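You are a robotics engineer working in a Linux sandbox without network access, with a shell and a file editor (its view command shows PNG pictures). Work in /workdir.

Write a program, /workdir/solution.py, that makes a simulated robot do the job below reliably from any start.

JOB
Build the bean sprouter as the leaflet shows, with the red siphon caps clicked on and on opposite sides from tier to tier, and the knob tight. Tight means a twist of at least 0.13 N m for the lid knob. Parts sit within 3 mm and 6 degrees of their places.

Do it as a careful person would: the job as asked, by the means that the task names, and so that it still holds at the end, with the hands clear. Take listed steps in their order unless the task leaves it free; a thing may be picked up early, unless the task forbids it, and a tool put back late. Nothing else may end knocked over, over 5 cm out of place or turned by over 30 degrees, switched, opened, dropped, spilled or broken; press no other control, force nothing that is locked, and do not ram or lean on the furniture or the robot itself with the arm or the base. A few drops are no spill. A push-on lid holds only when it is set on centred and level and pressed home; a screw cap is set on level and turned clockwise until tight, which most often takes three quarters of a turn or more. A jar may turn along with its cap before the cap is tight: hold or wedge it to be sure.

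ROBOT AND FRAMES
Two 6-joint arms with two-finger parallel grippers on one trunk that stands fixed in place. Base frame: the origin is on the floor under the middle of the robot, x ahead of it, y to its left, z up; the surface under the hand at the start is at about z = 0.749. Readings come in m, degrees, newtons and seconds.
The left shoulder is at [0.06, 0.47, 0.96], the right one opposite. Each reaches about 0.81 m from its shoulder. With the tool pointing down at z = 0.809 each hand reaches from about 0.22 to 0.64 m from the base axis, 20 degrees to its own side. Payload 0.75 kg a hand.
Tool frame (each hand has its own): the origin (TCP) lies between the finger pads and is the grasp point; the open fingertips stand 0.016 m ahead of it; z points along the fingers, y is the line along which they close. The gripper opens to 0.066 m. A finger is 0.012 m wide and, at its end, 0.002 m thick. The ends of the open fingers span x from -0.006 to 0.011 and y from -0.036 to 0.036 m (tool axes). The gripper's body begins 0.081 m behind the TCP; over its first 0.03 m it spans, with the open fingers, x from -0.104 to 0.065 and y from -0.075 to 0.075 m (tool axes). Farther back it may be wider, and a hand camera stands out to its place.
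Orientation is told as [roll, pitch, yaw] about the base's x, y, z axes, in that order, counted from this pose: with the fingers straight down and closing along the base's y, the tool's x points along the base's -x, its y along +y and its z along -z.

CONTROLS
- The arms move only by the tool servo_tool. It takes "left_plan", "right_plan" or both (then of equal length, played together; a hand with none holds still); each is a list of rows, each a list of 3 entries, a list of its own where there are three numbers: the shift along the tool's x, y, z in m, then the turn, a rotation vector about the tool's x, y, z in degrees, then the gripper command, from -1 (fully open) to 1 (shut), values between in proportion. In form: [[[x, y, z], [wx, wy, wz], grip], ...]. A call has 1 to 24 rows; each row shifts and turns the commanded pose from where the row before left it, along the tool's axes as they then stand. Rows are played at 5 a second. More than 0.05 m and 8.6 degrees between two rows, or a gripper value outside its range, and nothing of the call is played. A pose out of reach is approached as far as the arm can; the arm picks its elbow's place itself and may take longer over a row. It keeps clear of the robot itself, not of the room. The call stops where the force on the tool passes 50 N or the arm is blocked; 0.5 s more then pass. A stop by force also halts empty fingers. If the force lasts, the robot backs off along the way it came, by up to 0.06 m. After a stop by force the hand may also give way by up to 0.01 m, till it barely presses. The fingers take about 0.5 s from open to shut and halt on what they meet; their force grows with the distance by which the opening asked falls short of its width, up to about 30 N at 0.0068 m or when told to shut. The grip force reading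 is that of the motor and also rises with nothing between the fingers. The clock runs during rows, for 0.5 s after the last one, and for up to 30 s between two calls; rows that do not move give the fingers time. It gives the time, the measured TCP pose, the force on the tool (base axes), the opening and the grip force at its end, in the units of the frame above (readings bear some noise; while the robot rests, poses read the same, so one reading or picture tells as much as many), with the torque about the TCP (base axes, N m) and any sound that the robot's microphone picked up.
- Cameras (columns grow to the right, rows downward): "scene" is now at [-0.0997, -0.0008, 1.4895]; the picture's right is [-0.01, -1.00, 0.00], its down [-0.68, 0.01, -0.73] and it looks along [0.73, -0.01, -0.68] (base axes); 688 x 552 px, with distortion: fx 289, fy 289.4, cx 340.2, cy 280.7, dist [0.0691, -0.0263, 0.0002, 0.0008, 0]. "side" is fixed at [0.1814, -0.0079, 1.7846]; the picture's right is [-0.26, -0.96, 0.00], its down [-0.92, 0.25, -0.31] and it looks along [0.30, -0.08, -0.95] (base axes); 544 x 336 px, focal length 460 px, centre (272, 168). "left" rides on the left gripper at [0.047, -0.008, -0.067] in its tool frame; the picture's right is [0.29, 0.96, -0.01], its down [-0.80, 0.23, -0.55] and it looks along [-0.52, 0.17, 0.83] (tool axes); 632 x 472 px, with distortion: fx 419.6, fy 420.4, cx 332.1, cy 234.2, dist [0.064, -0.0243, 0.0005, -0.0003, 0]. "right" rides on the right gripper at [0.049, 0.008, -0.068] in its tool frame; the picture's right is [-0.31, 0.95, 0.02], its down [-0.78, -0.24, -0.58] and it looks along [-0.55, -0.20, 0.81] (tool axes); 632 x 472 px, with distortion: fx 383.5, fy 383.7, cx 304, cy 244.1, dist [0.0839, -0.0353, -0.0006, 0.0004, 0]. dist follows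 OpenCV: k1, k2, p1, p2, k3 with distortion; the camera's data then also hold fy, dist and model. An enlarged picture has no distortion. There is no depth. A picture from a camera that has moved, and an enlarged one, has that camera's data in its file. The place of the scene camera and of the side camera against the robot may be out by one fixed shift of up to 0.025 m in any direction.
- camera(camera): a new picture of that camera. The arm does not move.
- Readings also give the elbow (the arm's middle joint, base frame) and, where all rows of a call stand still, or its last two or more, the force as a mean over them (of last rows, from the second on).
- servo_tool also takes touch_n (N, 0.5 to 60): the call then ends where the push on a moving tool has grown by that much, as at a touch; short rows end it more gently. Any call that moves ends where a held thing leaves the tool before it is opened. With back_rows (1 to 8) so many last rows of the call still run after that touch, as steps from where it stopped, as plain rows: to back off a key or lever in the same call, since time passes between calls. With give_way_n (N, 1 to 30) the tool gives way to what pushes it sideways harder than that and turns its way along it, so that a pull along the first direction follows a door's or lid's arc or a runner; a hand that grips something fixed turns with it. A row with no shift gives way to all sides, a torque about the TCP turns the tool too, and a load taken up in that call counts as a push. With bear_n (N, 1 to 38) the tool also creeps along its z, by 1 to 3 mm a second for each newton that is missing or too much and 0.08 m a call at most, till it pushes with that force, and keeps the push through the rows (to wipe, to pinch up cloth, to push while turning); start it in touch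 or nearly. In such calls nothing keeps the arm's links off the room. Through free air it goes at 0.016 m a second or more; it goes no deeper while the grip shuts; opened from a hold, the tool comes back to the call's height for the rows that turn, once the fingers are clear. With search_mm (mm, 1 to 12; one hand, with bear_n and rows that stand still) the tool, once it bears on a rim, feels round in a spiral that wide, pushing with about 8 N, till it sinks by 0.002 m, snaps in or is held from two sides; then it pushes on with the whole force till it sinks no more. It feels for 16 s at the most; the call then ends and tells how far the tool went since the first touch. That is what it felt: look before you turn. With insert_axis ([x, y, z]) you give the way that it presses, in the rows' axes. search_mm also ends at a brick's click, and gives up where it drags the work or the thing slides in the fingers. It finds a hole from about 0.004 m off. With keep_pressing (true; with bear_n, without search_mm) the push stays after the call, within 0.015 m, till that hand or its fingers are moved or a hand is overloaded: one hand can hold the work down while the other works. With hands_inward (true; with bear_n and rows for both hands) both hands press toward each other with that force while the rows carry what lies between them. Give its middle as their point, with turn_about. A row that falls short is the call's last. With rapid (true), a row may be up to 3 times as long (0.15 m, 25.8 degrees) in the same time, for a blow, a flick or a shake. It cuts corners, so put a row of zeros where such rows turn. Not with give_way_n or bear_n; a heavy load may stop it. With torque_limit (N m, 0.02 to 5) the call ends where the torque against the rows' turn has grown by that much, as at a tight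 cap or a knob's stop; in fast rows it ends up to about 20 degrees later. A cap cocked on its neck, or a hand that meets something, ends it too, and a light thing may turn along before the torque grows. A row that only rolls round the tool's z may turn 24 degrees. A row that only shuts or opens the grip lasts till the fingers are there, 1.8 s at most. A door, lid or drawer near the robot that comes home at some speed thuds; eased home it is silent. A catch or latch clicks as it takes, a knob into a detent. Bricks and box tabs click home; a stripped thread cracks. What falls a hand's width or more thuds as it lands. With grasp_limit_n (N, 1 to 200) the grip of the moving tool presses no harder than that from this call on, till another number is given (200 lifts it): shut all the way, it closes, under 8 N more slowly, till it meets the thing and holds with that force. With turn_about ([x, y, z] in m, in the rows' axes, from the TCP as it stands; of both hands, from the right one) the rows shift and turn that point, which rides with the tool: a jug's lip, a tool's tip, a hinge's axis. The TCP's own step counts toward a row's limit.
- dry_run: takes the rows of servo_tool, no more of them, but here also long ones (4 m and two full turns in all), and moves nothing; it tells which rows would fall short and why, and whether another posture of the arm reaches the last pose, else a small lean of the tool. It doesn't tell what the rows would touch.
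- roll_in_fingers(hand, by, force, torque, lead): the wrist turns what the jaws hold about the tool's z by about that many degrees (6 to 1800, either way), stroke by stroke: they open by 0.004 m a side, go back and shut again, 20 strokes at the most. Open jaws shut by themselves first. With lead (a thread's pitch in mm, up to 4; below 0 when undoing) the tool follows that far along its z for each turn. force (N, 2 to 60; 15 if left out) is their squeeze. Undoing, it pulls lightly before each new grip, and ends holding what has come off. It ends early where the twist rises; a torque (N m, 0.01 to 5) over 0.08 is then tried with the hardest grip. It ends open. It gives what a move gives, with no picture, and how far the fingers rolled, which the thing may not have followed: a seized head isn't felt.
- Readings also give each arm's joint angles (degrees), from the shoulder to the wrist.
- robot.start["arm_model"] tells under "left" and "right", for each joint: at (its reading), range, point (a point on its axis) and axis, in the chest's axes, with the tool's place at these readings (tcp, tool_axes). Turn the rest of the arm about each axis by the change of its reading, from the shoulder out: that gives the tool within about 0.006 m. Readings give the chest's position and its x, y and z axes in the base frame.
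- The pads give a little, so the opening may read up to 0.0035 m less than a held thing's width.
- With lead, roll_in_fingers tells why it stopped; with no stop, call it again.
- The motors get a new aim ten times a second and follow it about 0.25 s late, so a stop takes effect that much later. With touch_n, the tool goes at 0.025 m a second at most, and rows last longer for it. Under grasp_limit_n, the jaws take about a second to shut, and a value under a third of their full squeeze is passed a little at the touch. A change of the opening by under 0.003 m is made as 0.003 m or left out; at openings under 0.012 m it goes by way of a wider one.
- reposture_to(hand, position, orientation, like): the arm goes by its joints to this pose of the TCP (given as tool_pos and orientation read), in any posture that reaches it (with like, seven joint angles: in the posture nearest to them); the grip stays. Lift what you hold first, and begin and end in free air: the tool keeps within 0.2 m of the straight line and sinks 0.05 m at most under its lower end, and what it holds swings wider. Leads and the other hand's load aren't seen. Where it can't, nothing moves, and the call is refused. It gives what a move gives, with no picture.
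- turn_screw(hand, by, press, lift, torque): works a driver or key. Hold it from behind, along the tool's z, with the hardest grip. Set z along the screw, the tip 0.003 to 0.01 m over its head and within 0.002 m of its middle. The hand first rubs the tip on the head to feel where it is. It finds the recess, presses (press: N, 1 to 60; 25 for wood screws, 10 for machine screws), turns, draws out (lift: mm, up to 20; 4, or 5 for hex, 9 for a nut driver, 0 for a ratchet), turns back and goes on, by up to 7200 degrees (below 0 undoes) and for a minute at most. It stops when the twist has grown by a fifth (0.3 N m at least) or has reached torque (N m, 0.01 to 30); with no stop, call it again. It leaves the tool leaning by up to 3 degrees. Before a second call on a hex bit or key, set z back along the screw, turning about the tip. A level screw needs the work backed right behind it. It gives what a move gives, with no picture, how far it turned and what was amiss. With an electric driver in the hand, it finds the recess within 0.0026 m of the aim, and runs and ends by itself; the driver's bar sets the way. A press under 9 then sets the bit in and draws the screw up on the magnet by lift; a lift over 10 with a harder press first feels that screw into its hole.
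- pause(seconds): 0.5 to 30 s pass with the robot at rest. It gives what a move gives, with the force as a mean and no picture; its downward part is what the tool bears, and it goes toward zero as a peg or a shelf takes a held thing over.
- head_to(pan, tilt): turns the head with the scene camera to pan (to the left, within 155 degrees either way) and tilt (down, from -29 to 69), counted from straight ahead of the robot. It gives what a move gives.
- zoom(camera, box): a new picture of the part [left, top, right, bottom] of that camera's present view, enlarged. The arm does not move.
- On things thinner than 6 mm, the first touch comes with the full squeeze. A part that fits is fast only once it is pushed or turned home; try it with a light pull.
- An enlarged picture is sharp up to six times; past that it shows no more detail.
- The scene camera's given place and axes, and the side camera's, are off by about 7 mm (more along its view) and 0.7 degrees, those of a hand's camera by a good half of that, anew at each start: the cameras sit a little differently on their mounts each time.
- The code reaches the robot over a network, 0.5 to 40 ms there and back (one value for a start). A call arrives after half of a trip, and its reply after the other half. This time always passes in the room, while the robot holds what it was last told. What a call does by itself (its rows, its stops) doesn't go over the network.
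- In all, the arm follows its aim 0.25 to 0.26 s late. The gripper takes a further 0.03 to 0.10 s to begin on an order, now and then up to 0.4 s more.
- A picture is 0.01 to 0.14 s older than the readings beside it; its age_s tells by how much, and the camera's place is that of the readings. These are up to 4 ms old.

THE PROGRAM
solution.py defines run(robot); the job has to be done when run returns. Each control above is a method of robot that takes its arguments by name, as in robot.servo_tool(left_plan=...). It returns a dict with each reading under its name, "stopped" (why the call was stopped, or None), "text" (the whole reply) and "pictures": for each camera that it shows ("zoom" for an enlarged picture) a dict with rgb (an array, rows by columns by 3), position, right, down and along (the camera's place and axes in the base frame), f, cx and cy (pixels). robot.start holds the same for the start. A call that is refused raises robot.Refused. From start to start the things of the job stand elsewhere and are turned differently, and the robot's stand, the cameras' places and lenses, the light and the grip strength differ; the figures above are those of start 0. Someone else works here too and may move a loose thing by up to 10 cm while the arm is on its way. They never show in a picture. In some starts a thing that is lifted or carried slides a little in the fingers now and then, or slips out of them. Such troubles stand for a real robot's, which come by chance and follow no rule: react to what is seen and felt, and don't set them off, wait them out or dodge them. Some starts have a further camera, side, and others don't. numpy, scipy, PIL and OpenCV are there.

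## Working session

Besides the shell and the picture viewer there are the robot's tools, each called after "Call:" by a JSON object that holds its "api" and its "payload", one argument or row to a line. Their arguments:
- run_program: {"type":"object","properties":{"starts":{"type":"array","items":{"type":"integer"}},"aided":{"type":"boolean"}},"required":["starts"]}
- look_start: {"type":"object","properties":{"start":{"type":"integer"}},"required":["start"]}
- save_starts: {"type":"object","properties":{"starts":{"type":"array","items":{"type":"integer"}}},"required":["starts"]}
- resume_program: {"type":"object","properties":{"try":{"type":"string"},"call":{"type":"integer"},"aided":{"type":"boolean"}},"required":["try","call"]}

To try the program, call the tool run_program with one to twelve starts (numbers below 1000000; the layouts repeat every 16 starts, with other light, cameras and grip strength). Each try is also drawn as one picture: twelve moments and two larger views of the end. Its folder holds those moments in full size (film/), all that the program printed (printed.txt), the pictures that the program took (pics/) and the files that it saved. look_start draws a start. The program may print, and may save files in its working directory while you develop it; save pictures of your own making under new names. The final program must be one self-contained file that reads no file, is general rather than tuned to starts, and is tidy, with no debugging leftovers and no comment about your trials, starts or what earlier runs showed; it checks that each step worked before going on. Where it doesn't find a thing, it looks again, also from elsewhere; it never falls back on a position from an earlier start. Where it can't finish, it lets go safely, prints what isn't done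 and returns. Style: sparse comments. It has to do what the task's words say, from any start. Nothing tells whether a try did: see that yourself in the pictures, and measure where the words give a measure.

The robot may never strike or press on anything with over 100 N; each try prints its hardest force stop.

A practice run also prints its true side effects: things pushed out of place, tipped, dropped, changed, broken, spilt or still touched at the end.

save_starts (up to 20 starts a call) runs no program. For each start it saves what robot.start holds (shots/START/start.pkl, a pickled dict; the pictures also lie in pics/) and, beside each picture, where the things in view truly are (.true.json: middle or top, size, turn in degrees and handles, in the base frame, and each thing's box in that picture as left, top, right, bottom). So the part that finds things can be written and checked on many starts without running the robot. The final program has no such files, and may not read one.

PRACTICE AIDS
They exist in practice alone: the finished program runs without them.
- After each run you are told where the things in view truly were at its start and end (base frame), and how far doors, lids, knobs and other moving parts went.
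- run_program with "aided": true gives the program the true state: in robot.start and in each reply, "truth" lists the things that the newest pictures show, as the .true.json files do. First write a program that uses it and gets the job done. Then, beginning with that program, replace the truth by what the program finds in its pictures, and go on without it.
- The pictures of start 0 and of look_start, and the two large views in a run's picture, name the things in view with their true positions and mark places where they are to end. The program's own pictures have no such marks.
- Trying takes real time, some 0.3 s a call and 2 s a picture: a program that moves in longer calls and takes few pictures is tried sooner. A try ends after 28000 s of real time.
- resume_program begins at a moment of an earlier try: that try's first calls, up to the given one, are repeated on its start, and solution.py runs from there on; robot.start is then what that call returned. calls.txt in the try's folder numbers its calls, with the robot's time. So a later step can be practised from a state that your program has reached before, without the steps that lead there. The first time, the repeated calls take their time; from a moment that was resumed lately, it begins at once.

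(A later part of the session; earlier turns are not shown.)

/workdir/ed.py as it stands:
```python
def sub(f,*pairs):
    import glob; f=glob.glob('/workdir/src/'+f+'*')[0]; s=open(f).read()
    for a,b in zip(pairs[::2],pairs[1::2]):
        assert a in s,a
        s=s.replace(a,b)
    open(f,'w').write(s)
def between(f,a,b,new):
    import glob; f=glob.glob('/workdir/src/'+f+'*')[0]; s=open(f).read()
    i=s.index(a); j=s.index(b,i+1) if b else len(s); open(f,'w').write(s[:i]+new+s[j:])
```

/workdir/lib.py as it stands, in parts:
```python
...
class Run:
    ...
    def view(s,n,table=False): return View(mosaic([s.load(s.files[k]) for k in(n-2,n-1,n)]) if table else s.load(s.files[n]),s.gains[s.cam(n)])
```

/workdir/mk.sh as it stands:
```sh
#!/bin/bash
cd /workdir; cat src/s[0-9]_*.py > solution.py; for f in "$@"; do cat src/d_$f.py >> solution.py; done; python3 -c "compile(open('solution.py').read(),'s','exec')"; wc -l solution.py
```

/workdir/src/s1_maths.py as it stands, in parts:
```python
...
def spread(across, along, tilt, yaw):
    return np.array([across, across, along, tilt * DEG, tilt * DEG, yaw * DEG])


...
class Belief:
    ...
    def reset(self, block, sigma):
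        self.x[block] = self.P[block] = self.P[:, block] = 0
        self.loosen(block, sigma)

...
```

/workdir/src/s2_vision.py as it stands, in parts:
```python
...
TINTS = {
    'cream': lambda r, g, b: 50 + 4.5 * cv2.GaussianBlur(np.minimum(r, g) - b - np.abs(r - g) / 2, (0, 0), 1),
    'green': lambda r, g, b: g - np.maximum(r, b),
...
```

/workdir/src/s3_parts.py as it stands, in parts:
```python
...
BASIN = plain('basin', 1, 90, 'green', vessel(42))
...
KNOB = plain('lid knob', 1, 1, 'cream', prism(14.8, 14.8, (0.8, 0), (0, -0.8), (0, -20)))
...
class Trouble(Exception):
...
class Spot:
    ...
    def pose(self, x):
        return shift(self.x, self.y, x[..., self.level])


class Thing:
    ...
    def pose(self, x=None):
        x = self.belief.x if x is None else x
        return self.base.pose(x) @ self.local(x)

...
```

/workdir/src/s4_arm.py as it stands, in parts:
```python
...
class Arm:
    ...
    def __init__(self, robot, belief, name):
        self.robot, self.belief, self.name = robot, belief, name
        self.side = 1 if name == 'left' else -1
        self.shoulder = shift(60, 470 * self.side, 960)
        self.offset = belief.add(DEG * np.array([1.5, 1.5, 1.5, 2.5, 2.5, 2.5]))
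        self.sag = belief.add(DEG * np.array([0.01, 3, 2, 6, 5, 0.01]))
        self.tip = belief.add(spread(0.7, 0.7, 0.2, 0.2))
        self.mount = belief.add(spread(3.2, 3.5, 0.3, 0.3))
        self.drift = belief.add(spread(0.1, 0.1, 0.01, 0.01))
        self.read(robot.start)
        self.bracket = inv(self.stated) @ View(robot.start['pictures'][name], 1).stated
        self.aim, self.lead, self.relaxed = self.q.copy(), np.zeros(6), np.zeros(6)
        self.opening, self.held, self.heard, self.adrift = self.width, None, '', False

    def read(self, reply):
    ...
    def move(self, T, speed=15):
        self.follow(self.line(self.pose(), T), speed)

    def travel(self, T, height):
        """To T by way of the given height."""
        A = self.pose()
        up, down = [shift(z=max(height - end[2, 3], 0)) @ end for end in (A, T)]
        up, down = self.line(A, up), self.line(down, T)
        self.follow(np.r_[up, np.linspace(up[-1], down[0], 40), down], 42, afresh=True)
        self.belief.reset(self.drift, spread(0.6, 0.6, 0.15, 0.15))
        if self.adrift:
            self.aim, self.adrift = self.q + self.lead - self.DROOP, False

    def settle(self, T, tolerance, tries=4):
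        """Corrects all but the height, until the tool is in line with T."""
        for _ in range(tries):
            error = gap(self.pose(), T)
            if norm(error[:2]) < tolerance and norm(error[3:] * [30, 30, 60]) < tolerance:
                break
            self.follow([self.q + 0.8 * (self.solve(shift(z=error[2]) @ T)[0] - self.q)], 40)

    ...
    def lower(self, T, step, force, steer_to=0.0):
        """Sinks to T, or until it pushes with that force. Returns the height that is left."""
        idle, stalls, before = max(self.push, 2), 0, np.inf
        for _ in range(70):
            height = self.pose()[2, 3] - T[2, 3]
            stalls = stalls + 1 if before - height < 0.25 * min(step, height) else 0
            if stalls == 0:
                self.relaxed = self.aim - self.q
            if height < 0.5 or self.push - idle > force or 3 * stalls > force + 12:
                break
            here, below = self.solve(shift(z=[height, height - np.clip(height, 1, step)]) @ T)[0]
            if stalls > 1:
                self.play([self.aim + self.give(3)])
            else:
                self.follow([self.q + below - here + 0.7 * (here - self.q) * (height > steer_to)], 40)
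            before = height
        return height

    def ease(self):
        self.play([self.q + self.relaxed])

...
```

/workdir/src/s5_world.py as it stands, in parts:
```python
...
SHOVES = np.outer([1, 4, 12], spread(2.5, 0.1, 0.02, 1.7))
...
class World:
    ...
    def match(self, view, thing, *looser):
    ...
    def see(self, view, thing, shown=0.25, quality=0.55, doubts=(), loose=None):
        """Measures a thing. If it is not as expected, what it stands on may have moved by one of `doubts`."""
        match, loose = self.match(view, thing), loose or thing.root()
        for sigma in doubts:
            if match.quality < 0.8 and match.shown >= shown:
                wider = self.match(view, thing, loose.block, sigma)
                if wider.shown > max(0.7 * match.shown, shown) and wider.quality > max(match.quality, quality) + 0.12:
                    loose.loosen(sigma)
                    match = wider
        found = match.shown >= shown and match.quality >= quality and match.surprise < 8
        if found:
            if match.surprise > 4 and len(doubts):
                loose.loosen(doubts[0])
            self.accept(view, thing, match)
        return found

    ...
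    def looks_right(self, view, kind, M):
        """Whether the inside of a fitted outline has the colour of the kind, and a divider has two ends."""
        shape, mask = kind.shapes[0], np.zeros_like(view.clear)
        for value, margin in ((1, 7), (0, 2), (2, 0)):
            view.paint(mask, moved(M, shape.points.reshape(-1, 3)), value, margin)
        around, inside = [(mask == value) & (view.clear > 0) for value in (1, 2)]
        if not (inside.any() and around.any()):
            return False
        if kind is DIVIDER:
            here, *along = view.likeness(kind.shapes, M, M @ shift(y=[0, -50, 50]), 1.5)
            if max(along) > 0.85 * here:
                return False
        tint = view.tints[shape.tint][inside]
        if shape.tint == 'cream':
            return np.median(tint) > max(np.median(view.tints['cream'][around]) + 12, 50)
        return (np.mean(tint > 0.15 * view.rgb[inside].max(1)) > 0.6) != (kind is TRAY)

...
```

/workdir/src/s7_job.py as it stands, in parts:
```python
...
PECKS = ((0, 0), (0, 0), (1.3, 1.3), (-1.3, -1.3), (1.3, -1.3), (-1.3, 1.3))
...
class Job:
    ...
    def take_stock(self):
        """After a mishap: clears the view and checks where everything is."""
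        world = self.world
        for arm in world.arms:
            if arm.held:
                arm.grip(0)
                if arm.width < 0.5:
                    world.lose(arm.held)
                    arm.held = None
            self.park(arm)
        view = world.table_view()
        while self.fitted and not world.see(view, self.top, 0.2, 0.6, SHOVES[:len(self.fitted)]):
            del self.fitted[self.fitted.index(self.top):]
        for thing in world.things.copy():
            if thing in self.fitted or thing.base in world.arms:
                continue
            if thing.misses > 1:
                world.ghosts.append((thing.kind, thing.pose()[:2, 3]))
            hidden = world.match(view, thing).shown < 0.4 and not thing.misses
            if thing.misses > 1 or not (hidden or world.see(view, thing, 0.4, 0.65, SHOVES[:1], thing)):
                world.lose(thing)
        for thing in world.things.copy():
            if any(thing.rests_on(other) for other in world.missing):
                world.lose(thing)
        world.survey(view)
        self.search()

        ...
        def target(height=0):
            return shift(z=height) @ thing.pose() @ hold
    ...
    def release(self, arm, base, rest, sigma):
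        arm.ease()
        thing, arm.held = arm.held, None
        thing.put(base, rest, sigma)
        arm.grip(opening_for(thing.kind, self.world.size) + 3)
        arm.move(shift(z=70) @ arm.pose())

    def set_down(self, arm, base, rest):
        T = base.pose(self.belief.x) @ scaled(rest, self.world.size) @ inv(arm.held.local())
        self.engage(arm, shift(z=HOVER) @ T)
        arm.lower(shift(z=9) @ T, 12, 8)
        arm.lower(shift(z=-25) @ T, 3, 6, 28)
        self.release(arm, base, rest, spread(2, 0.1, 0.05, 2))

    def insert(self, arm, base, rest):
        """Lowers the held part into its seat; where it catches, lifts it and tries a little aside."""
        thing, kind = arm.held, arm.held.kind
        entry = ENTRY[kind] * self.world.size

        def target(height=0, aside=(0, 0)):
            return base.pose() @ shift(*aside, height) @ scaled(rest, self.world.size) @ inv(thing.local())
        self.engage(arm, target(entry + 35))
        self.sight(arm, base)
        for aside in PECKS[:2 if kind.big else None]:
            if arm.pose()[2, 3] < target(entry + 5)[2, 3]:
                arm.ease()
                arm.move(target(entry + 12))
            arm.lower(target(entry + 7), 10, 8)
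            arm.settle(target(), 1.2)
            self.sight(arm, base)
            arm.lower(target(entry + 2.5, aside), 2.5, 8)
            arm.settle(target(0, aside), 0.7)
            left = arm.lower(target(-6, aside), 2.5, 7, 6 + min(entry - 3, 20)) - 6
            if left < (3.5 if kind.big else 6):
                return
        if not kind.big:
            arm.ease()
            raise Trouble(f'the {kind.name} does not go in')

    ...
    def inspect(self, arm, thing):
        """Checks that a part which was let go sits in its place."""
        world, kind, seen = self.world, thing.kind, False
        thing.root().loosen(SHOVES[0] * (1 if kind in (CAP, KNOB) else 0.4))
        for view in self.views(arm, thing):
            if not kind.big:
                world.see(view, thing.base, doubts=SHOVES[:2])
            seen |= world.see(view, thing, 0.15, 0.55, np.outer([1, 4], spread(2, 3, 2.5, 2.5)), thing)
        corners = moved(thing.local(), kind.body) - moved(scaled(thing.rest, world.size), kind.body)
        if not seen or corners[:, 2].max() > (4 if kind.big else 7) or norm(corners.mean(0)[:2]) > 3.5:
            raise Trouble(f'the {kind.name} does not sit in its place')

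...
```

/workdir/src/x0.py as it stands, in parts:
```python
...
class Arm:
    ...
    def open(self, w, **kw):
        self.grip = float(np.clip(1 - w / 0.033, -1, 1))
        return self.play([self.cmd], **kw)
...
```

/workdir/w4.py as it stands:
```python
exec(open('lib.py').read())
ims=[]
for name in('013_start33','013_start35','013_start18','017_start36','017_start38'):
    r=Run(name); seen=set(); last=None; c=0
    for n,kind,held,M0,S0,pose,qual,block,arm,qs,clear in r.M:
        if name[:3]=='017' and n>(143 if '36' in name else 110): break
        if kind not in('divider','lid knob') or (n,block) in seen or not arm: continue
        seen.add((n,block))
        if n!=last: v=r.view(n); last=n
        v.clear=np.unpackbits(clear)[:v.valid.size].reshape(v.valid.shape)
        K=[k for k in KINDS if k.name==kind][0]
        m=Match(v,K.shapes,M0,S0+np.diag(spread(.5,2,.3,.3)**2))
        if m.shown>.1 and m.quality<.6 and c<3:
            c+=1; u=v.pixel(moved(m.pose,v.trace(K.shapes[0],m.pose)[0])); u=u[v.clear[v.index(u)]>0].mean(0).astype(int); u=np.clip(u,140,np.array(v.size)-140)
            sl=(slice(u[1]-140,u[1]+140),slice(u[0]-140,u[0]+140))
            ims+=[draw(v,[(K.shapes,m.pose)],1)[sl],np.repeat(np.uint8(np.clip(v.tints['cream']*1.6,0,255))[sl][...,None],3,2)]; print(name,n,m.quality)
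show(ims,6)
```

View /workdir/pics/m.png

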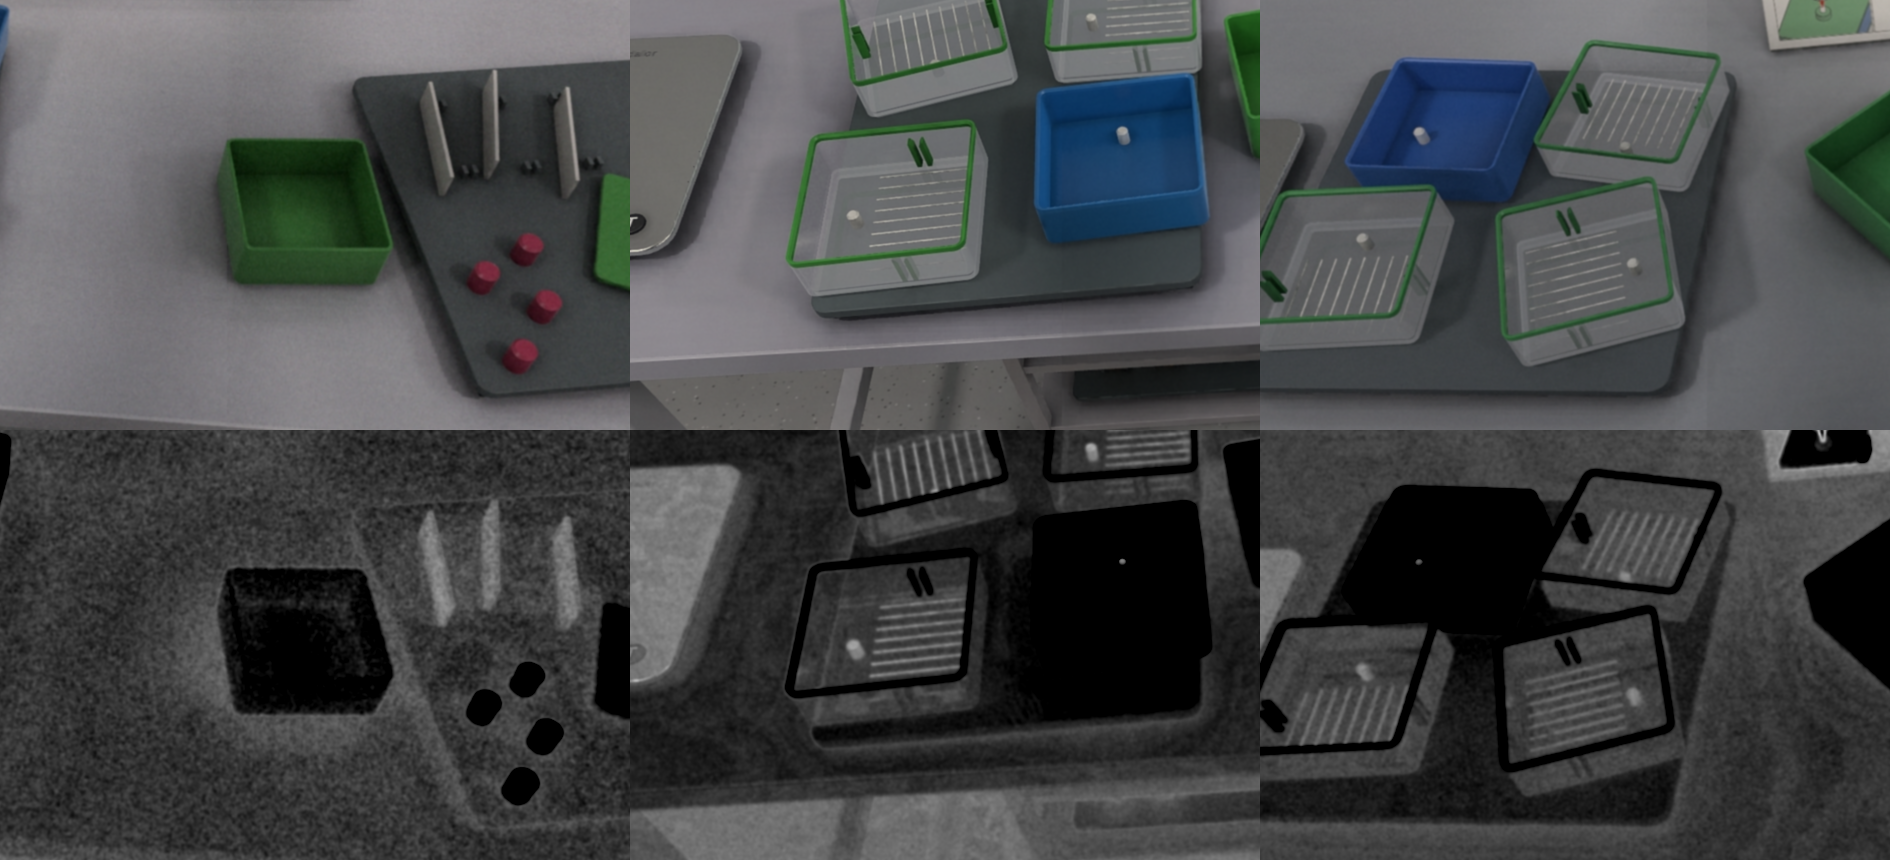

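```bash
cd /workdir && python3 - <<'E'
exec(open('ed.py').read())
sub('s2',"50 + 4.5 * cv2","25 + 0.35 * b + 4 * cv2")
E
python3 w3.py; python3 t1.py
```

```text
('divider', 'hand', 'board') 50 q [0.88 0.93 0.98] shown 0.83 depth -1.04 1.9 lat 1.11 null [0.15 0.95 1.  ]
('divider', 'hand', 'held') 41 q [0.   0.5  0.89] shown 0.28 depth 0.23 0.48 lat 0.15 null [0.   0.35 0.52]
('divider', 'hand', 'seat') 10 q [0.69 0.76 0.81] shown 0.7 depth 0.5 0.59 lat 0.84 null [0.1  0.17 0.17]
('divider', 'scene', 'held') 29 q [0.   0.47 0.73] shown 0.22 depth -0.08 0.25 lat 0.48 null [0. 0. 0.]
('divider', 'scene', 'seat') 10 q [0.79 0.8  0.83] shown 0.64 depth 1.23 0.85 lat 1.8 null [0.   0.15 0.2 ]
('lid', 'hand', 'board') 14 q [0.89 0.92 1.  ] shown 0.64 depth 0.11 4.25 lat 1.48 null [0.43 1.   1.  ]
('lid', 'hand', 'held') 12 q [0.92 0.94 0.97] shown 0.49 depth 0.16 0.8 lat 0.14 null [0.35 0.45 0.45]
('lid', 'hand', 'seat') 15 q [0.69 0.71 1.  ] shown 0.52 depth -0.03 1.1 lat 0.59 null [0.23 0.4  0.46]
('lid', 'scene', 'held') 9 q [1. 1. 1.] shown 0.54 depth 1.94 0.8 lat 0.49 null [0.33 0.41 0.41]
('lid', 'scene', 'seat') 15 q [0.76 0.77 1.  ] shown 0.8 depth 1.98 1.0 lat 0.27 null [0.3  0.34 0.37]
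('lid knob', 'hand', 'board') 13 q [0.85 0.88 1.  ] shown 0.96 depth -3.15 1.73 lat 0.7 null [0.13 0.25 0.33]
('lid knob', 'hand', 'held') 12 q [0.43 0.47 0.62] shown 0.64 depth -0.02 1.36 lat 0.42 null [0.   0.   0.13]
('lid knob', 'hand', 'seat') 3 q [0.88 0.9  0.99] shown 1.0 depth -1.81 1.94 lat 1.43 null [0.34 0.78 0.89]
('lid knob', 'scene', 'held') 9 q [0.83 0.86 1.  ] shown 0.28 depth -0.06 0.12 lat 0.42 null [0. 0. 0.]
('lid knob', 'scene', 'seat') 3 q [0.96 0.96 0.97] shown 1.0 depth 2.28 1.57 lat 0.6 null [0. 0. 0.]
17 5s [] s 0.967 0.936 pos 0.5 yaw 0.7 [1.   1.   1.   1.   1.   0.99 1.   1.   1.   1.   1.   0.96 0.98 0.98] [1.73 2.51 1.29 1.14]
18 5s [] s 0.999 1.009 pos 0.9 yaw 0.6 [1.   1.   1.   1.   0.88 1.   1.   1.   1.   1.   1.   0.95 0.99 0.91] [1.88 1.49 0.48 0.88]
19 5s [] s 0.953 0.954 pos 0.8 yaw 0.6 [0.99 1.   1.   1.   0.98 1.   1.   1.   1.   1.   1.   0.94 0.93 0.98] [1.22 1.03 1.86 0.93]
20 4s [] s 1.045 1.054 pos 2.5 yaw 0.7 [1.   1.   1.   0.88 0.99 0.91 1.   1.   1.   1.   1.   0.98 0.98 0.9 ] [1.04 1.83 0.32 1.01]
21 5s [] s 1.056 1.063 pos 1.4 yaw 0.8 [1.   1.   1.   1.   1.   0.88 1.   1.   1.   1.   1.   0.93 0.92 0.96] [1.95 2.   1.01 0.91]
23 5s [] s 0.95 0.945 pos 1.6 yaw 0.7 [1.   1.   0.99 1.   0.89 1.   1.   1.   1.   1.   1.   0.99 0.94 0.92] [0.36 0.38 1.24 1.04]
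24 5s [] s 1.054 1.036 pos 1.6 yaw 179.9 [1.   1.   1.   0.99 0.91 1.   1.   1.   1.   1.   1.   0.98 0.95 0.96] [0.33 0.71 0.68 0.95]
25 5s [] s 0.993 0.963 pos 1.2 yaw 0.6 [1.   1.   1.   1.   1.   1.   1.   1.   1.   1.   1.   0.93 0.92 0.96] [2.73 2.93 0.43 1.22]
26 5s [] s 0.975 0.945 pos 0.6 yaw 0.9 [1.   1.   1.   1.   1.   1.   1.   1.   1.   1.   1.   0.97 0.95 0.96] [0.64 1.11 2.3  0.98]
27 5s [] s 1.003 1.009 pos 0.8 yaw 1.1 [1.   1.   0.99 0.93 1.   1.   1.   1.   1.   1.   1.   0.98 0.98 0.98] [2.21 0.13 1.34 1.14]
29 5s [] s 0.968 0.954 pos 115.4 yaw 49.1 [1.   1.   1.   1.   1.   1.   1.   1.   1.   1.   1.   0.99 0.93 0.98] [0.77 1.3  0.35 0.98]
31 5s [] s 0.962 0.927 pos 0.7 yaw 0.9 [1.   1.   1.   0.88 0.98 0.97 1.   1.   1.   1.   1.   0.97 0.96 0.88] [1.   2.28 0.5  0.63]
```

```bash
cd /workdir && grep -n "'cream'" src/s2_vision.py && python3 t1.py 29 && cp pics/m.png pics/m29.png && sed -i 's/m.quality<.6 and c<3/m.quality<.55 and c<2/' w4.py && python3 w4.py && python3 - <<'E'
import cv2,numpy as np
a=cv2.imread('/workdir/pics/m29.png')[:450,-1680:]; b=cv2.imread('/workdir/pics/m.png')
cv2.imwrite('/workdir/pics/m.png',np.concatenate([a,b]))
E
```

```text
62:    'cream': lambda r, g, b: 25 + 0.35 * b + 4 * cv2.GaussianBlur(np.minimum(r, g) - b - np.abs(r - g) / 2, (0, 0), 1),
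29 5s [] s 0.968 0.954 pos 115.4 yaw 49.1 [1.   1.   1.   1.   1.   1.   1.   1.   1.   1.   1.   0.99 0.93 0.98] [0.77 1.3  0.35 0.98]
013_start33 141 0.5357142857142857
013_start33 309 0.5
013_start35 139 0.5357142857142857
013_start35 654 0.46774193548387094
013_start18 153 0.0
013_start18 313 0.43333333333333335
```

View /workdir/pics/m.png

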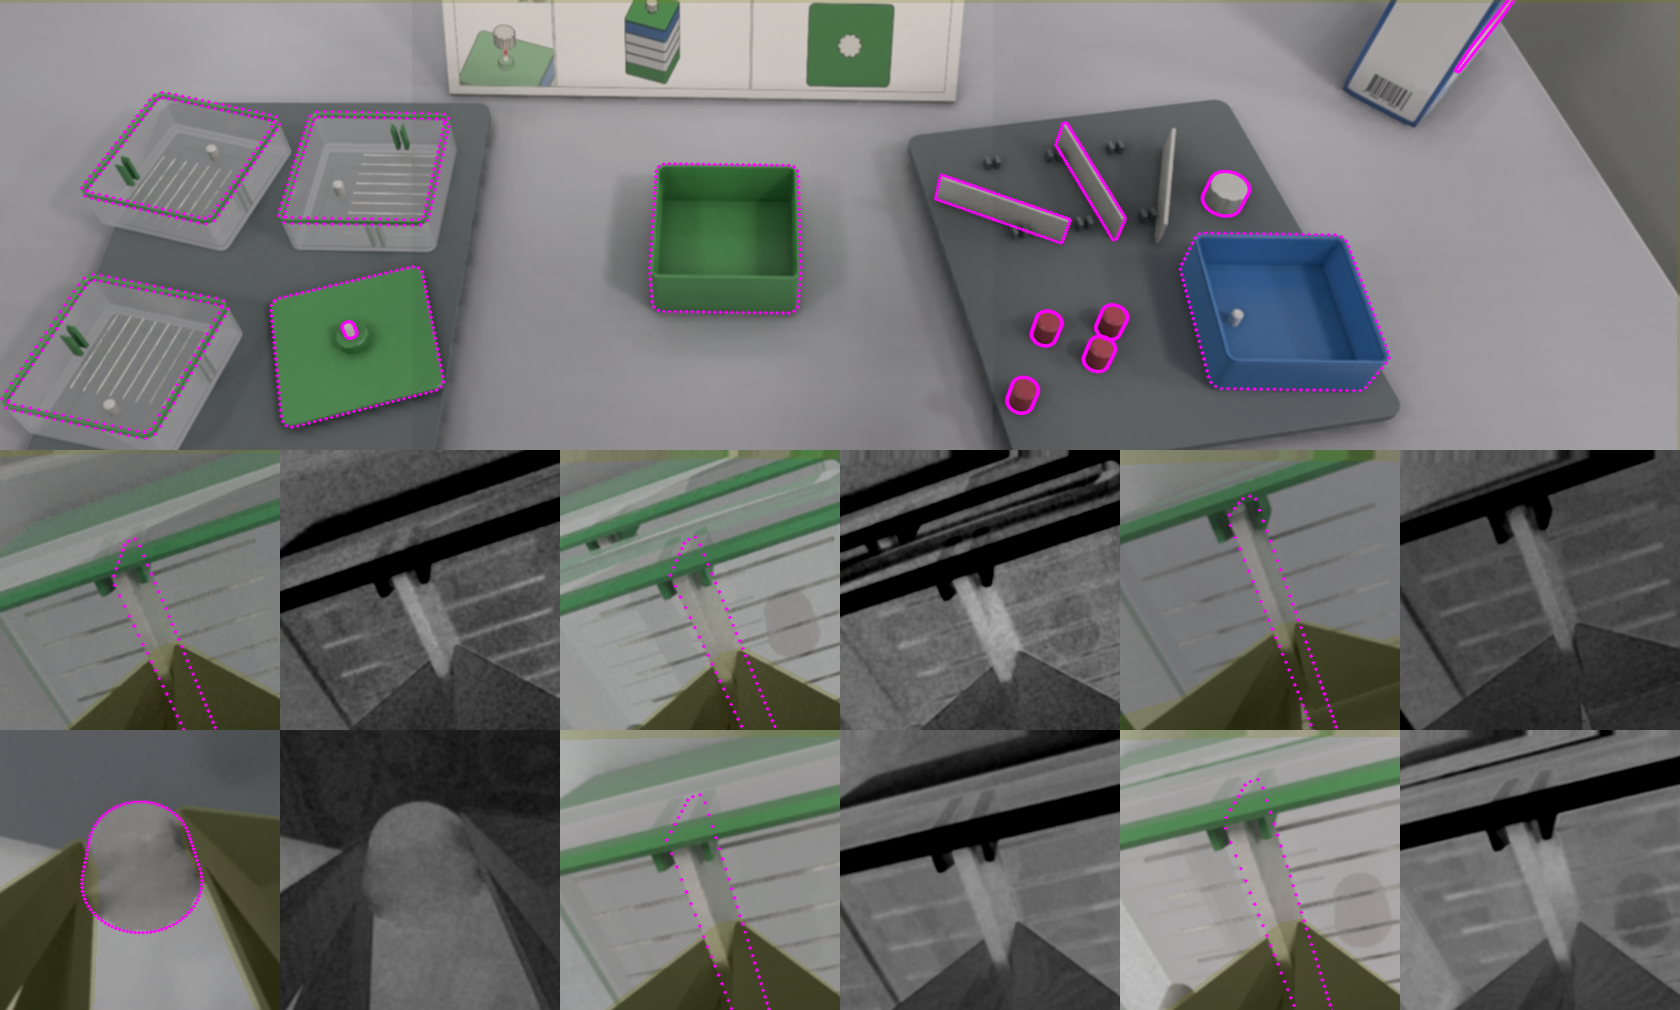

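```bash
cd /workdir && python3 - <<'E'
exec(open('ed.py').read())
sub('s2',"25 + 0.35 * b + 4 * cv2","30 + 0.22 * b + 4 * cv2")
sub('s5',"""            return np.median(tint) > max(np.median(view.tints['cream'][around]) + 12, 50)
""","""            pale = view.tints['white'] > 0.7 * view.rgb.max(2)
            return (pale[inside].mean() > 0.85 and (kind is KNOB or pale[around].mean() > 0.7)
                    and np.median(tint) > np.median(view.tints['cream'][around]) + 12)
""")
E
python3 w3.py | grep -v "'lid',"; python3 t1.py | cut -c1-150
```

```text
('divider', 'hand', 'board') 50 q [0.63 0.92 0.98] shown 0.83 depth -1.21 1.93 lat 1.15 null [0.11 0.95 1.  ]
('divider', 'hand', 'held') 41 q [0.   0.54 0.89] shown 0.28 depth 0.13 0.53 lat 0.13 null [0.   0.35 0.55]
('divider', 'hand', 'seat') 10 q [0.69 0.81 0.84] shown 0.7 depth 0.49 0.6 lat 0.87 null [0.11 0.15 0.19]
('divider', 'scene', 'held') 29 q [0.   0.43 0.73] shown 0.22 depth -0.06 0.24 lat 0.52 null [0. 0. 0.]
('divider', 'scene', 'seat') 10 q [0.8  0.8  0.82] shown 0.64 depth 1.23 1.05 lat 2.0 null [0.   0.02 0.24]
('lid knob', 'hand', 'board') 13 q [0.85 0.89 1.  ] shown 0.96 depth -3.62 1.97 lat 0.71 null [0.15 0.28 0.33]
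('lid knob', 'hand', 'held') 12 q [0.43 0.49 0.67] shown 0.64 depth -0.01 1.5 lat 0.43 null [0.   0.   0.15]
('lid knob', 'hand', 'seat') 3 q [0.91 0.93 0.99] shown 1.0 depth -1.52 2.0 lat 1.42 null [0.29 0.32 0.33]
('lid knob', 'scene', 'held') 9 q [0.79 0.85 1.  ] shown 0.28 depth -0.06 0.12 lat 0.42 null [0. 0. 0.]
('lid knob', 'scene', 'seat') 3 q [0.96 0.96 0.96] shown 1.0 depth 2.6 1.42 lat 0.62 null [0.   0.07 0.09]
17 5s [] s 0.967 0.936 pos 0.5 yaw 0.7 [1.   1.   1.   1.   1.   0.99 1.   1.   1.   1.   0.98 0.91 0.97 0.96] [1.78 2.51 1.29 1.14]
18 5s [] s 0.999 1.009 pos 0.8 yaw 0.6 [1.   1.   1.   1.   0.88 1.   1.   1.   1.   1.   1.   0.99 0.92 0.91] [1.88 1.43 0.39 0.88]
19 5s [] s 0.953 0.954 pos 0.8 yaw 0.6 [0.99 1.   1.   1.   0.98 1.   1.   1.   1.   1.   1.   0.94 0.95 0.99] [1.22 1.02 1.82 0.93]
20 4s [] s 1.045 1.054 pos 2.7 yaw 0.7 [1.   1.   1.   0.88 0.99 0.89 1.   1.   1.   1.   1.   0.99 0.98 0.9 ] [1.04 1.83 0.16 1.01]
21 5s [] s 1.057 1.063 pos 1.4 yaw 0.8 [1.   1.   1.   1.   1.   0.88 1.   1.   1.   1.   1.   0.94 0.93 0.98] [1.95 2.   1.01 0.91]
23 5s [] s 0.951 0.945 pos 1.7 yaw 0.7 [1.   1.   0.99 1.   0.89 1.   1.   1.   1.   1.   1.   0.99 0.96 0.91] [0.36 0.38 1.24 1.04]
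24 5s [] s 1.054 1.036 pos 1.6 yaw 179.9 [1.   1.   1.   0.99 0.91 1.   1.   1.   1.   1.   1.   0.98 0.95 0.95] [0.33 0.71 0.68 0.95]
25 5s [] s 0.993 0.963 pos 1.2 yaw 0.6 [1.   1.   1.   1.   1.   1.   1.   1.   1.   1.   1.   0.94 0.92 0.95] [2.73 2.93 0.43 1.22]
26 5s [] s 0.975 0.945 pos 2.3 yaw 0.9 [1.   1.   1.   1.   1.   1.   1.   1.   1.   1.   1.   0.98 0.95 0.97] [0.64 1.11 2.3  0.98]
27 5s [] s 1.003 1.009 pos 0.9 yaw 1.1 [1.   1.   0.99 0.93 1.   1.   1.   1.   1.   1.   1.   0.98 0.98 0.98] [2.23 0.13 1.25 1.14]
29 5s [] s 0.968 0.954 pos 0.7 yaw 0.5 [1.   1.   1.   1.   1.   1.   1.   1.   1.   1.   1.   0.99 0.92 0.98] [0.65 1.3  0.35 0.98]
31 5s [] s 0.962 0.927 pos 0.8 yaw 0.8 [1.   1.   1.   0.88 0.98 0.97 1.   1.   1.   1.   1.   0.97 0.86 0.96] [1.   2.1  0.5  0.63]
```

```bash
cd /workdir && python3 - <<'E'
exec(open('ed.py').read())
sub('s4',"self.opening, self.held, self.heard, self.adrift = self.width, None, '', False","self.opening, self.held, self.heard, self.adrift, self.idle = self.width, None, '', False, 2",
"""        self.belief.reset(self.drift, spread(0.6, 0.6, 0.15, 0.15))
""","""        self.belief.reset(self.drift, spread(0.7, 0.7, 0.2, 0.2))
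        self.idle = np.clip(self.push, 1, 10)
""",
"idle, stalls, before = max(self.push, 2), 0, np.inf","stalls, before = 0, np.inf","self.push - idle","self.push - self.idle")
sub('s5',"if wider.shown > max(0.7 * match.shown, shown) and wider.quality > max(match.quality, quality) + 0.12:",
"if wider.quality > 0.75 and wider.quality * wider.shown > max(1.25 * match.quality * match.shown, shown):")
sub('s7',"""        for aside in PECKS[:2 if kind.big else None]:
            if arm.pose()[2, 3] < target(entry + 5)[2, 3]:
                arm.ease()
                arm.move(target(entry + 12))
            arm.lower(target(entry + 7), 10, 8)
            arm.settle(target(), 1.2)
""","""        for attempt, aside in enumerate(PECKS[:3 if kind.big else None]):
            if attempt:
                arm.ease()
                arm.move(target(entry + 20))
            if arm.lower(target(entry + 8), 10, 8) > 3:
                raise Trouble(f'something is in the way of the {kind.name}')
            arm.settle(target(), 1.2)
""",
"""        if not seen or corners[:, 2].max() > (4 if kind.big else 7) or norm(corners.mean(0)[:2]) > 3.5:
""","""        high, aside = corners[:, 2].max(), norm(corners.mean(0)[:2])
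        if not seen or high > (4 if kind.big else 7) or aside > (15 if kind is BASIN else 3.5):
""",
"self.release(arm, base, rest, spread(2, 0.1, 0.05, 2))","self.release(arm, base, rest, spread(4, 0.1, 0.05, 3))",
"np.outer([1, 4], spread(2, 3, 2.5, 2.5))","TUMBLES",
"world.see(view, thing, 0.4, 0.65, SHOVES[:1], thing)","world.see(view, thing, 0.4, 0.65, TUMBLES, thing)")
sub('s5',"SLIPS = ","TUMBLES = np.outer([1, 3], spread(2, 2.5, 2, 2.5))\nSLIPS = ")
E
./mk.sh log
```

```text
1419 solution.py
```

Call:
{"api": "run_program", "payload": {
  "starts": [18,36,37,38],
  "aided": true
}}

```text
start 18: the program ran to its end; ended at 566 s after 540 calls; force stops 0; side effects: none; picture: runs/019_start18/film.png
truly, at the start (base frame, m): sprouter basin middle [0.426, -0.062, 0.765], turned 164.0 degrees; seed tray middle [0.333, 0.175, 0.783], turned 70.0 degrees; seed divider middle [0.475, -0.224, 0.775], turned 86.0 degrees; seed tray middle [0.477, 0.322, 0.783], turned 158.0 degrees; seed divider middle [0.447, -0.279, 0.775], turned -52.0 degrees; seed tray middle [0.325, 0.323, 0.783], turned 98.0 degrees; seed divider middle [0.456, -0.353, 0.775], turned 89.0 degrees; water tank middle [0.485, 0.185, 0.783], turned -18.0 degrees; sprouter lid middle [0.326, -0.364, 0.778], turned 75.0 degrees; siphon cap middle [0.302, -0.17, 0.772], turned -86.0 degrees; siphon cap middle [0.288, -0.255, 0.772], turned -53.0 degrees; siphon cap middle [0.352, -0.178, 0.772], turned 95.0 degrees; siphon cap middle [0.37, -0.222, 0.772], turned -52.0 degrees; lid knob middle [0.46, -0.402, 0.772], turned 78.0 degrees; fittings board middle [0.395, -0.3, 0.756], turned -94.0 degrees; seed tray board middle [0.409, 0.248, 0.751], turned -97.0 degrees
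truly, at the end (base frame, m): sprouter basin middle [0.306, -0.033, 0.765], turned -176.0 degrees; seed tray middle [0.306, -0.033, 0.805], turned 94.0 degrees; seed divider middle [0.306, -0.045, 0.805], turned 94.0 degrees; seed tray middle [0.354, -0.056, 0.883], turned 104.0 degrees; seed divider middle [0.441, -0.293, 0.768], turned 91.0 degrees; seed tray middle [0.306, -0.032, 0.841], turned -86.0 degrees; seed divider middle [0.305, -0.02, 0.841], turned 94.0 degrees; water tank middle [0.485, 0.185, 0.783], turned -18.0 degrees; sprouter lid middle [0.326, -0.364, 0.778], turned 75.0 degrees; siphon cap middle [0.302, -0.17, 0.772], turned -86.0 degrees; siphon cap middle [0.308, -0.06, 0.838], turned -33.0 degrees; siphon cap middle [0.352, -0.178, 0.772], turned 95.0 degrees; siphon cap middle [0.304, -0.005, 0.802], turned -10.0 degrees; lid knob middle [0.46, -0.402, 0.772], turned 78.0 degrees; kitchen scale tare button middle [0.332, 0.543, 0.76], slid to -0.0 (shut 0.0, open 0.002); kitchen scale middle [0.42, 0.594, 0.75], turned -92.0 degrees
truly, parts that move: kitchen scale tare button slides from 0 (shut) to 2 (open) mm: -0 at the start, -0 to -0 on the way, -0 at the end
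Setback: the seed tray is not seen over the seed tray
Setback: the divider is not seen over the seed tray
Setback: the divider is not seen over the seed tray
Setback: the divider is not seen over the seed tray
Setback: the divider is not seen over the seed tray
Setback: the divider is not seen over the seed tray
Setback: the divider is not seen over the seed tray
Setback: the divider is not seen over the seed tray
Setback: the divider is not seen over the seed tray
Setback: the divider is not seen over the seed tray
Setback: the divider is not seen over the seed tray
Setback: the divider is not seen over the seed tray
Not done: fit the divider, fit the siphon cap, fit the water tank, fit the siphon cap, fit the lid, fit the lid knob, tighten the knob

start 36: the program ran to its end; ended at 641 s after 577 calls; force stops 0; side effects: none; picture: runs/019_start36/film.png
truly, at the start (base frame, m): sprouter basin middle [0.536, -0.017, 0.772], turned 164.0 degrees; seed tray middle [0.397, 0.113, 0.79], turned 20.0 degrees; seed divider middle [0.54, -0.341, 0.782], turned -64.0 degrees; seed tray middle [0.368, 0.267, 0.79], turned -149.0 degrees; seed divider middle [0.551, -0.385, 0.782], turned -48.0 degrees; seed tray middle [0.503, 0.306, 0.79], turned -46.0 degrees; seed divider middle [0.544, -0.448, 0.782], turned 96.0 degrees; water tank middle [0.548, 0.153, 0.79], turned 9.0 degrees; sprouter lid middle [0.419, -0.482, 0.785], turned 134.0 degrees; siphon cap middle [0.367, -0.341, 0.779], turned -126.0 degrees; siphon cap middle [0.343, -0.363, 0.779], turned -38.0 degrees; siphon cap middle [0.423, -0.303, 0.779], turned 131.0 degrees; siphon cap middle [0.422, -0.349, 0.779], turned -59.0 degrees; lid knob middle [0.518, -0.513,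 0.779], turned 77.0 degrees; seed tray board middle [0.457, 0.211, 0.759], turned -81.0 degrees; fittings board middle [0.479, -0.419, 0.763], turned -86.0 degrees
truly, at the end (base frame, m): sprouter basin middle [0.338, -0.059, 0.772], turned -90.0 degrees; seed tray middle [0.33, -0.05, 0.817], turned -91.0 degrees; seed divider middle [0.331, -0.038, 0.817], turned 89.0 degrees; seed tray middle [0.368, 0.267, 0.79], turned -149.0 degrees; seed divider middle [0.551, -0.385, 0.782], turned -48.0 degrees; seed tray middle [0.461, -0.003, 0.769], turned -62.0 degrees; seed divider middle [0.544, -0.448, 0.782], turned 96.0 degrees; water tank middle [0.548, 0.153, 0.79], turned 9.0 degrees; sprouter lid middle [0.419, -0.482, 0.785], turned 134.0 degrees; siphon cap middle [0.367, -0.341, 0.779], turned -126.0 degrees; siphon cap middle [0.343, -0.363, 0.779], turned -38.0 degrees; siphon cap middle [0.33, -0.078, 0.814], turned -15.0 degrees; siphon cap middle [0.422, -0.349, 0.779], turned -59.0 degrees; lid knob middle [0.518, -0.513, 0.779], turned 77.0 degrees; kitchen scale tare button middle [0.369, 0.493, 0.767], slid to -0.0 (shut 0.0, open 0.002); kitchen scale middle [0.455, 0.549, 0.757], turned -89.0 degrees
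truly, parts that move: kitchen scale tare button slides from 0 (shut) to 2 (open) mm: -0 at the start, -0 to -0 on the way, -0 at the end
Setback: the seed tray does not sit in its place
Setback: the seed tray is not seen over the seed tray
Setback: the seed tray does not sit in its place
Setback: the basin cannot be brought to its place
Setback: the basin cannot be brought to its place
Setback: the basin cannot be brought to its place
Setback: no basin was found
Setback: the basin cannot be brought to its place
Setback: no basin was found
Setback: the basin cannot be brought to its place
Setback: the basin cannot be brought to its place
Setback: the basin cannot be brought to its place
Not done: fit the basin, fit the seed tray, fit the divider, fit the siphon cap, fit the seed tray, fit the divider, fit the siphon cap, fit the seed tray, fit the divider, fit the siphon cap, fit the water tank, fit the siphon cap, fit the lid, fit the lid knob, tighten the knob

start 37: the program ran to its end; ended at 925 s after 845 calls; force stops 0; side effects: oats tipped; oats was pushed out of place; picture: runs/019_start37/film.png
truly, at the start (base frame, m): sprouter basin middle [0.523, -0.116, 0.772], turned 44.0 degrees; seed tray middle [0.363, 0.111, 0.789], turned 105.0 degrees; seed divider middle [0.573, -0.301, 0.782], turned 99.0 degrees; seed tray middle [0.344, 0.245, 0.789], turned -160.0 degrees; seed divider middle [0.579, -0.338, 0.782], turned 109.0 degrees; seed tray middle [0.515, 0.132, 0.789], turned 3.0 degrees; seed divider middle [0.578, -0.407, 0.782], turned -115.0 degrees; water tank middle [0.494, 0.289, 0.789], turned -160.0 degrees; sprouter lid middle [0.419, -0.428, 0.785], turned 70.0 degrees; siphon cap middle [0.367, -0.262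, 0.779], turned -34.0 degrees; siphon cap middle [0.362, -0.315, 0.779], turned 10.0 degrees; siphon cap middle [0.424, -0.277, 0.779], turned -91.0 degrees; siphon cap middle [0.43, -0.333, 0.779], turned -1.0 degrees; lid knob middle [0.566, -0.446, 0.779], turned 84.0 degrees; fittings board middle [0.493, -0.377, 0.762], turned -85.0 degrees; seed tray board middle [0.427, 0.197, 0.757], turned -84.0 degrees
truly, at the end (base frame, m): sprouter basin middle [0.352, -0.065, 0.772], turned -1.0 degrees; seed tray middle [0.353, -0.065, 0.89], turned -91.0 degrees; seed divider middle [0.353, -0.077, 0.851], turned 89.0 degrees; seed tray middle [0.353, -0.065, 0.851], turned 89.0 degrees; seed divider middle [0.353, -0.053, 0.89], turned 89.0 degrees; seed tray middle [0.352, -0.065, 0.813], turned -91.0 degrees; seed divider middle [0.353, -0.052, 0.813], turned -91.0 degrees; water tank middle [0.353, -0.065, 0.928], turned 89.0 degrees; sprouter lid middle [0.419, -0.428, 0.785], turned 70.0 degrees; siphon cap middle [0.352, -0.095, 0.81], turned -16.0 degrees; siphon cap middle [0.353, -0.035, 0.925], turned 45.0 degrees; siphon cap middle [0.353, -0.035, 0.848], turned -57.0 degrees; siphon cap middle [0.352, -0.095, 0.886], turned 25.0 degrees; lid knob middle [0.566, -0.446, 0.779], turned 84.0 degrees; kitchen scale tare button middle [0.318, 0.494, 0.765], slid to -0.0 (shut 0.0, open 0.002); kitchen scale middle [0.398, 0.558, 0.755], turned -84.0 degrees
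truly, parts that move: kitchen scale tare button slides from 0 (shut) to 2 (open) mm: -0 at the start, -0 to -0 on the way, -0 at the end
Setback: the basin is not where it was
Setback: the siphon cap does not sit in its place
Setback: the siphon cap is not seen over the water tank
Setback: no water tank was found
Setback: no siphon cap was found
Setback: no siphon cap was found
Setback: no siphon cap was found
Setback: no siphon cap was found
Setback: no siphon cap was found
Setback: no siphon cap was found
Setback: no siphon cap was found
Setback: no siphon cap was found
Not done: fit the siphon cap, fit the lid, fit the lid knob, tighten the knob

start 38: the program ran to its end; ended at 995 s after 981 calls; force stops 4, the hardest at 61 N; side effects: none; picture: runs/019_start38/film.png
truly, at the start (base frame, m): sprouter basin middle [0.547, 0.002, 0.779], turned 120.0 degrees; seed tray middle [0.309, 0.288, 0.796], turned 8.0 degrees; seed divider middle [0.546, -0.132, 0.789], turned -88.0 degrees; seed tray middle [0.303, 0.422, 0.796], turned -86.0 degrees; seed divider middle [0.559, -0.2, 0.789], turned -109.0 degrees; seed tray middle [0.408, -0.298, 0.797], turned -159.0 degrees; seed divider middle [0.554, -0.259, 0.789], turned -116.0 degrees; water tank middle [0.473, 0.45, 0.796], turned -90.0 degrees; sprouter lid middle [0.484, 0.286, 0.79], turned 28.0 degrees; siphon cap middle [0.364, -0.142, 0.786], turned -44.0 degrees; siphon cap middle [0.343, -0.2, 0.786], turned -141.0 degrees; siphon cap middle [0.403, -0.143, 0.786], turned 12.0 degrees; siphon cap middle [0.404, -0.184, 0.786], turned 83.0 degrees; lid knob middle [0.568, -0.326, 0.786], turned 157.0 degrees; fittings board middle [0.478, -0.245, 0.77], turned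 -76.0 degrees; seed tray board middle [0.408, 0.357, 0.765], turned -85.0 degrees
truly, at the end (base frame, m): sprouter basin middle [0.338, -0.04, 0.779], turned 81.0 degrees; seed tray middle [0.338, -0.04, 0.818], turned 81.0 degrees; seed divider middle [0.335, -0.053, 0.89], turned -100.0 degrees; seed tray middle [0.338, -0.04, 0.854], turned -99.0 degrees; seed divider middle [0.34, -0.028, 0.854], turned -99.0 degrees; seed tray middle [0.337, -0.041, 0.89], turned 80.0 degrees; seed divider middle [0.336, -0.052, 0.818], turned -99.0 degrees; water tank middle [0.337, -0.041, 0.926], turned -100.0 degrees; sprouter lid middle [0.337, -0.041, 0.956], turned -11.0 degrees; siphon cap middle [0.332, -0.068, 0.923], turned 95.0 degrees; siphon cap middle [0.333, -0.068, 0.852], turned -140.0 degrees; siphon cap middle [0.342, -0.013, 0.887], turned 49.0 degrees; siphon cap middle [0.342, -0.012, 0.815], turned 95.0 degrees; lid knob middle [0.337, -0.041, 0.971], turned -97.0 degrees; kitchen scale tare button middle [0.297, 0.613, 0.774], slid to -0.0 (shut 0.0, open 0.002); kitchen scale middle [0.377, 0.677, 0.764], turned -84.0 degrees
truly, parts that move: kitchen scale tare button slides from 0 (shut) to 2 (open) mm: -0 at the start, -0 to -0 on the way, -0 at the end
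Setback: the seed tray is not where it was
Setback: the right arm was stopped: stopped in row 23 (right hand): the force on the tool passed its limit at 56 N (the readings are from after the stop); the commanded pose is now the measured one
Setback: the right arm was stopped: stopped in row 16 (right hand): the force on the tool passed its limit at 61 N (the readings are from after the stop); the commanded pose is now the measured one
Setback: the right arm was stopped: stopped in row 1 (right hand): the force on the tool passed its limit at 50 N (the readings are from after the stop); the commanded pose is now the measured one
Setback: the right arm was stopped: stopped in row 1 (right hand): the force on the tool passed its limit at 50 N (the readings are from after the stop); the commanded pose is now the measured one
Setback: row 2 steps farther than a row can; nothing moved
Setback: row 2 steps farther than a row can; nothing moved
Setback: row 2 steps farther than a row can; nothing moved
The sprouter is built.
```

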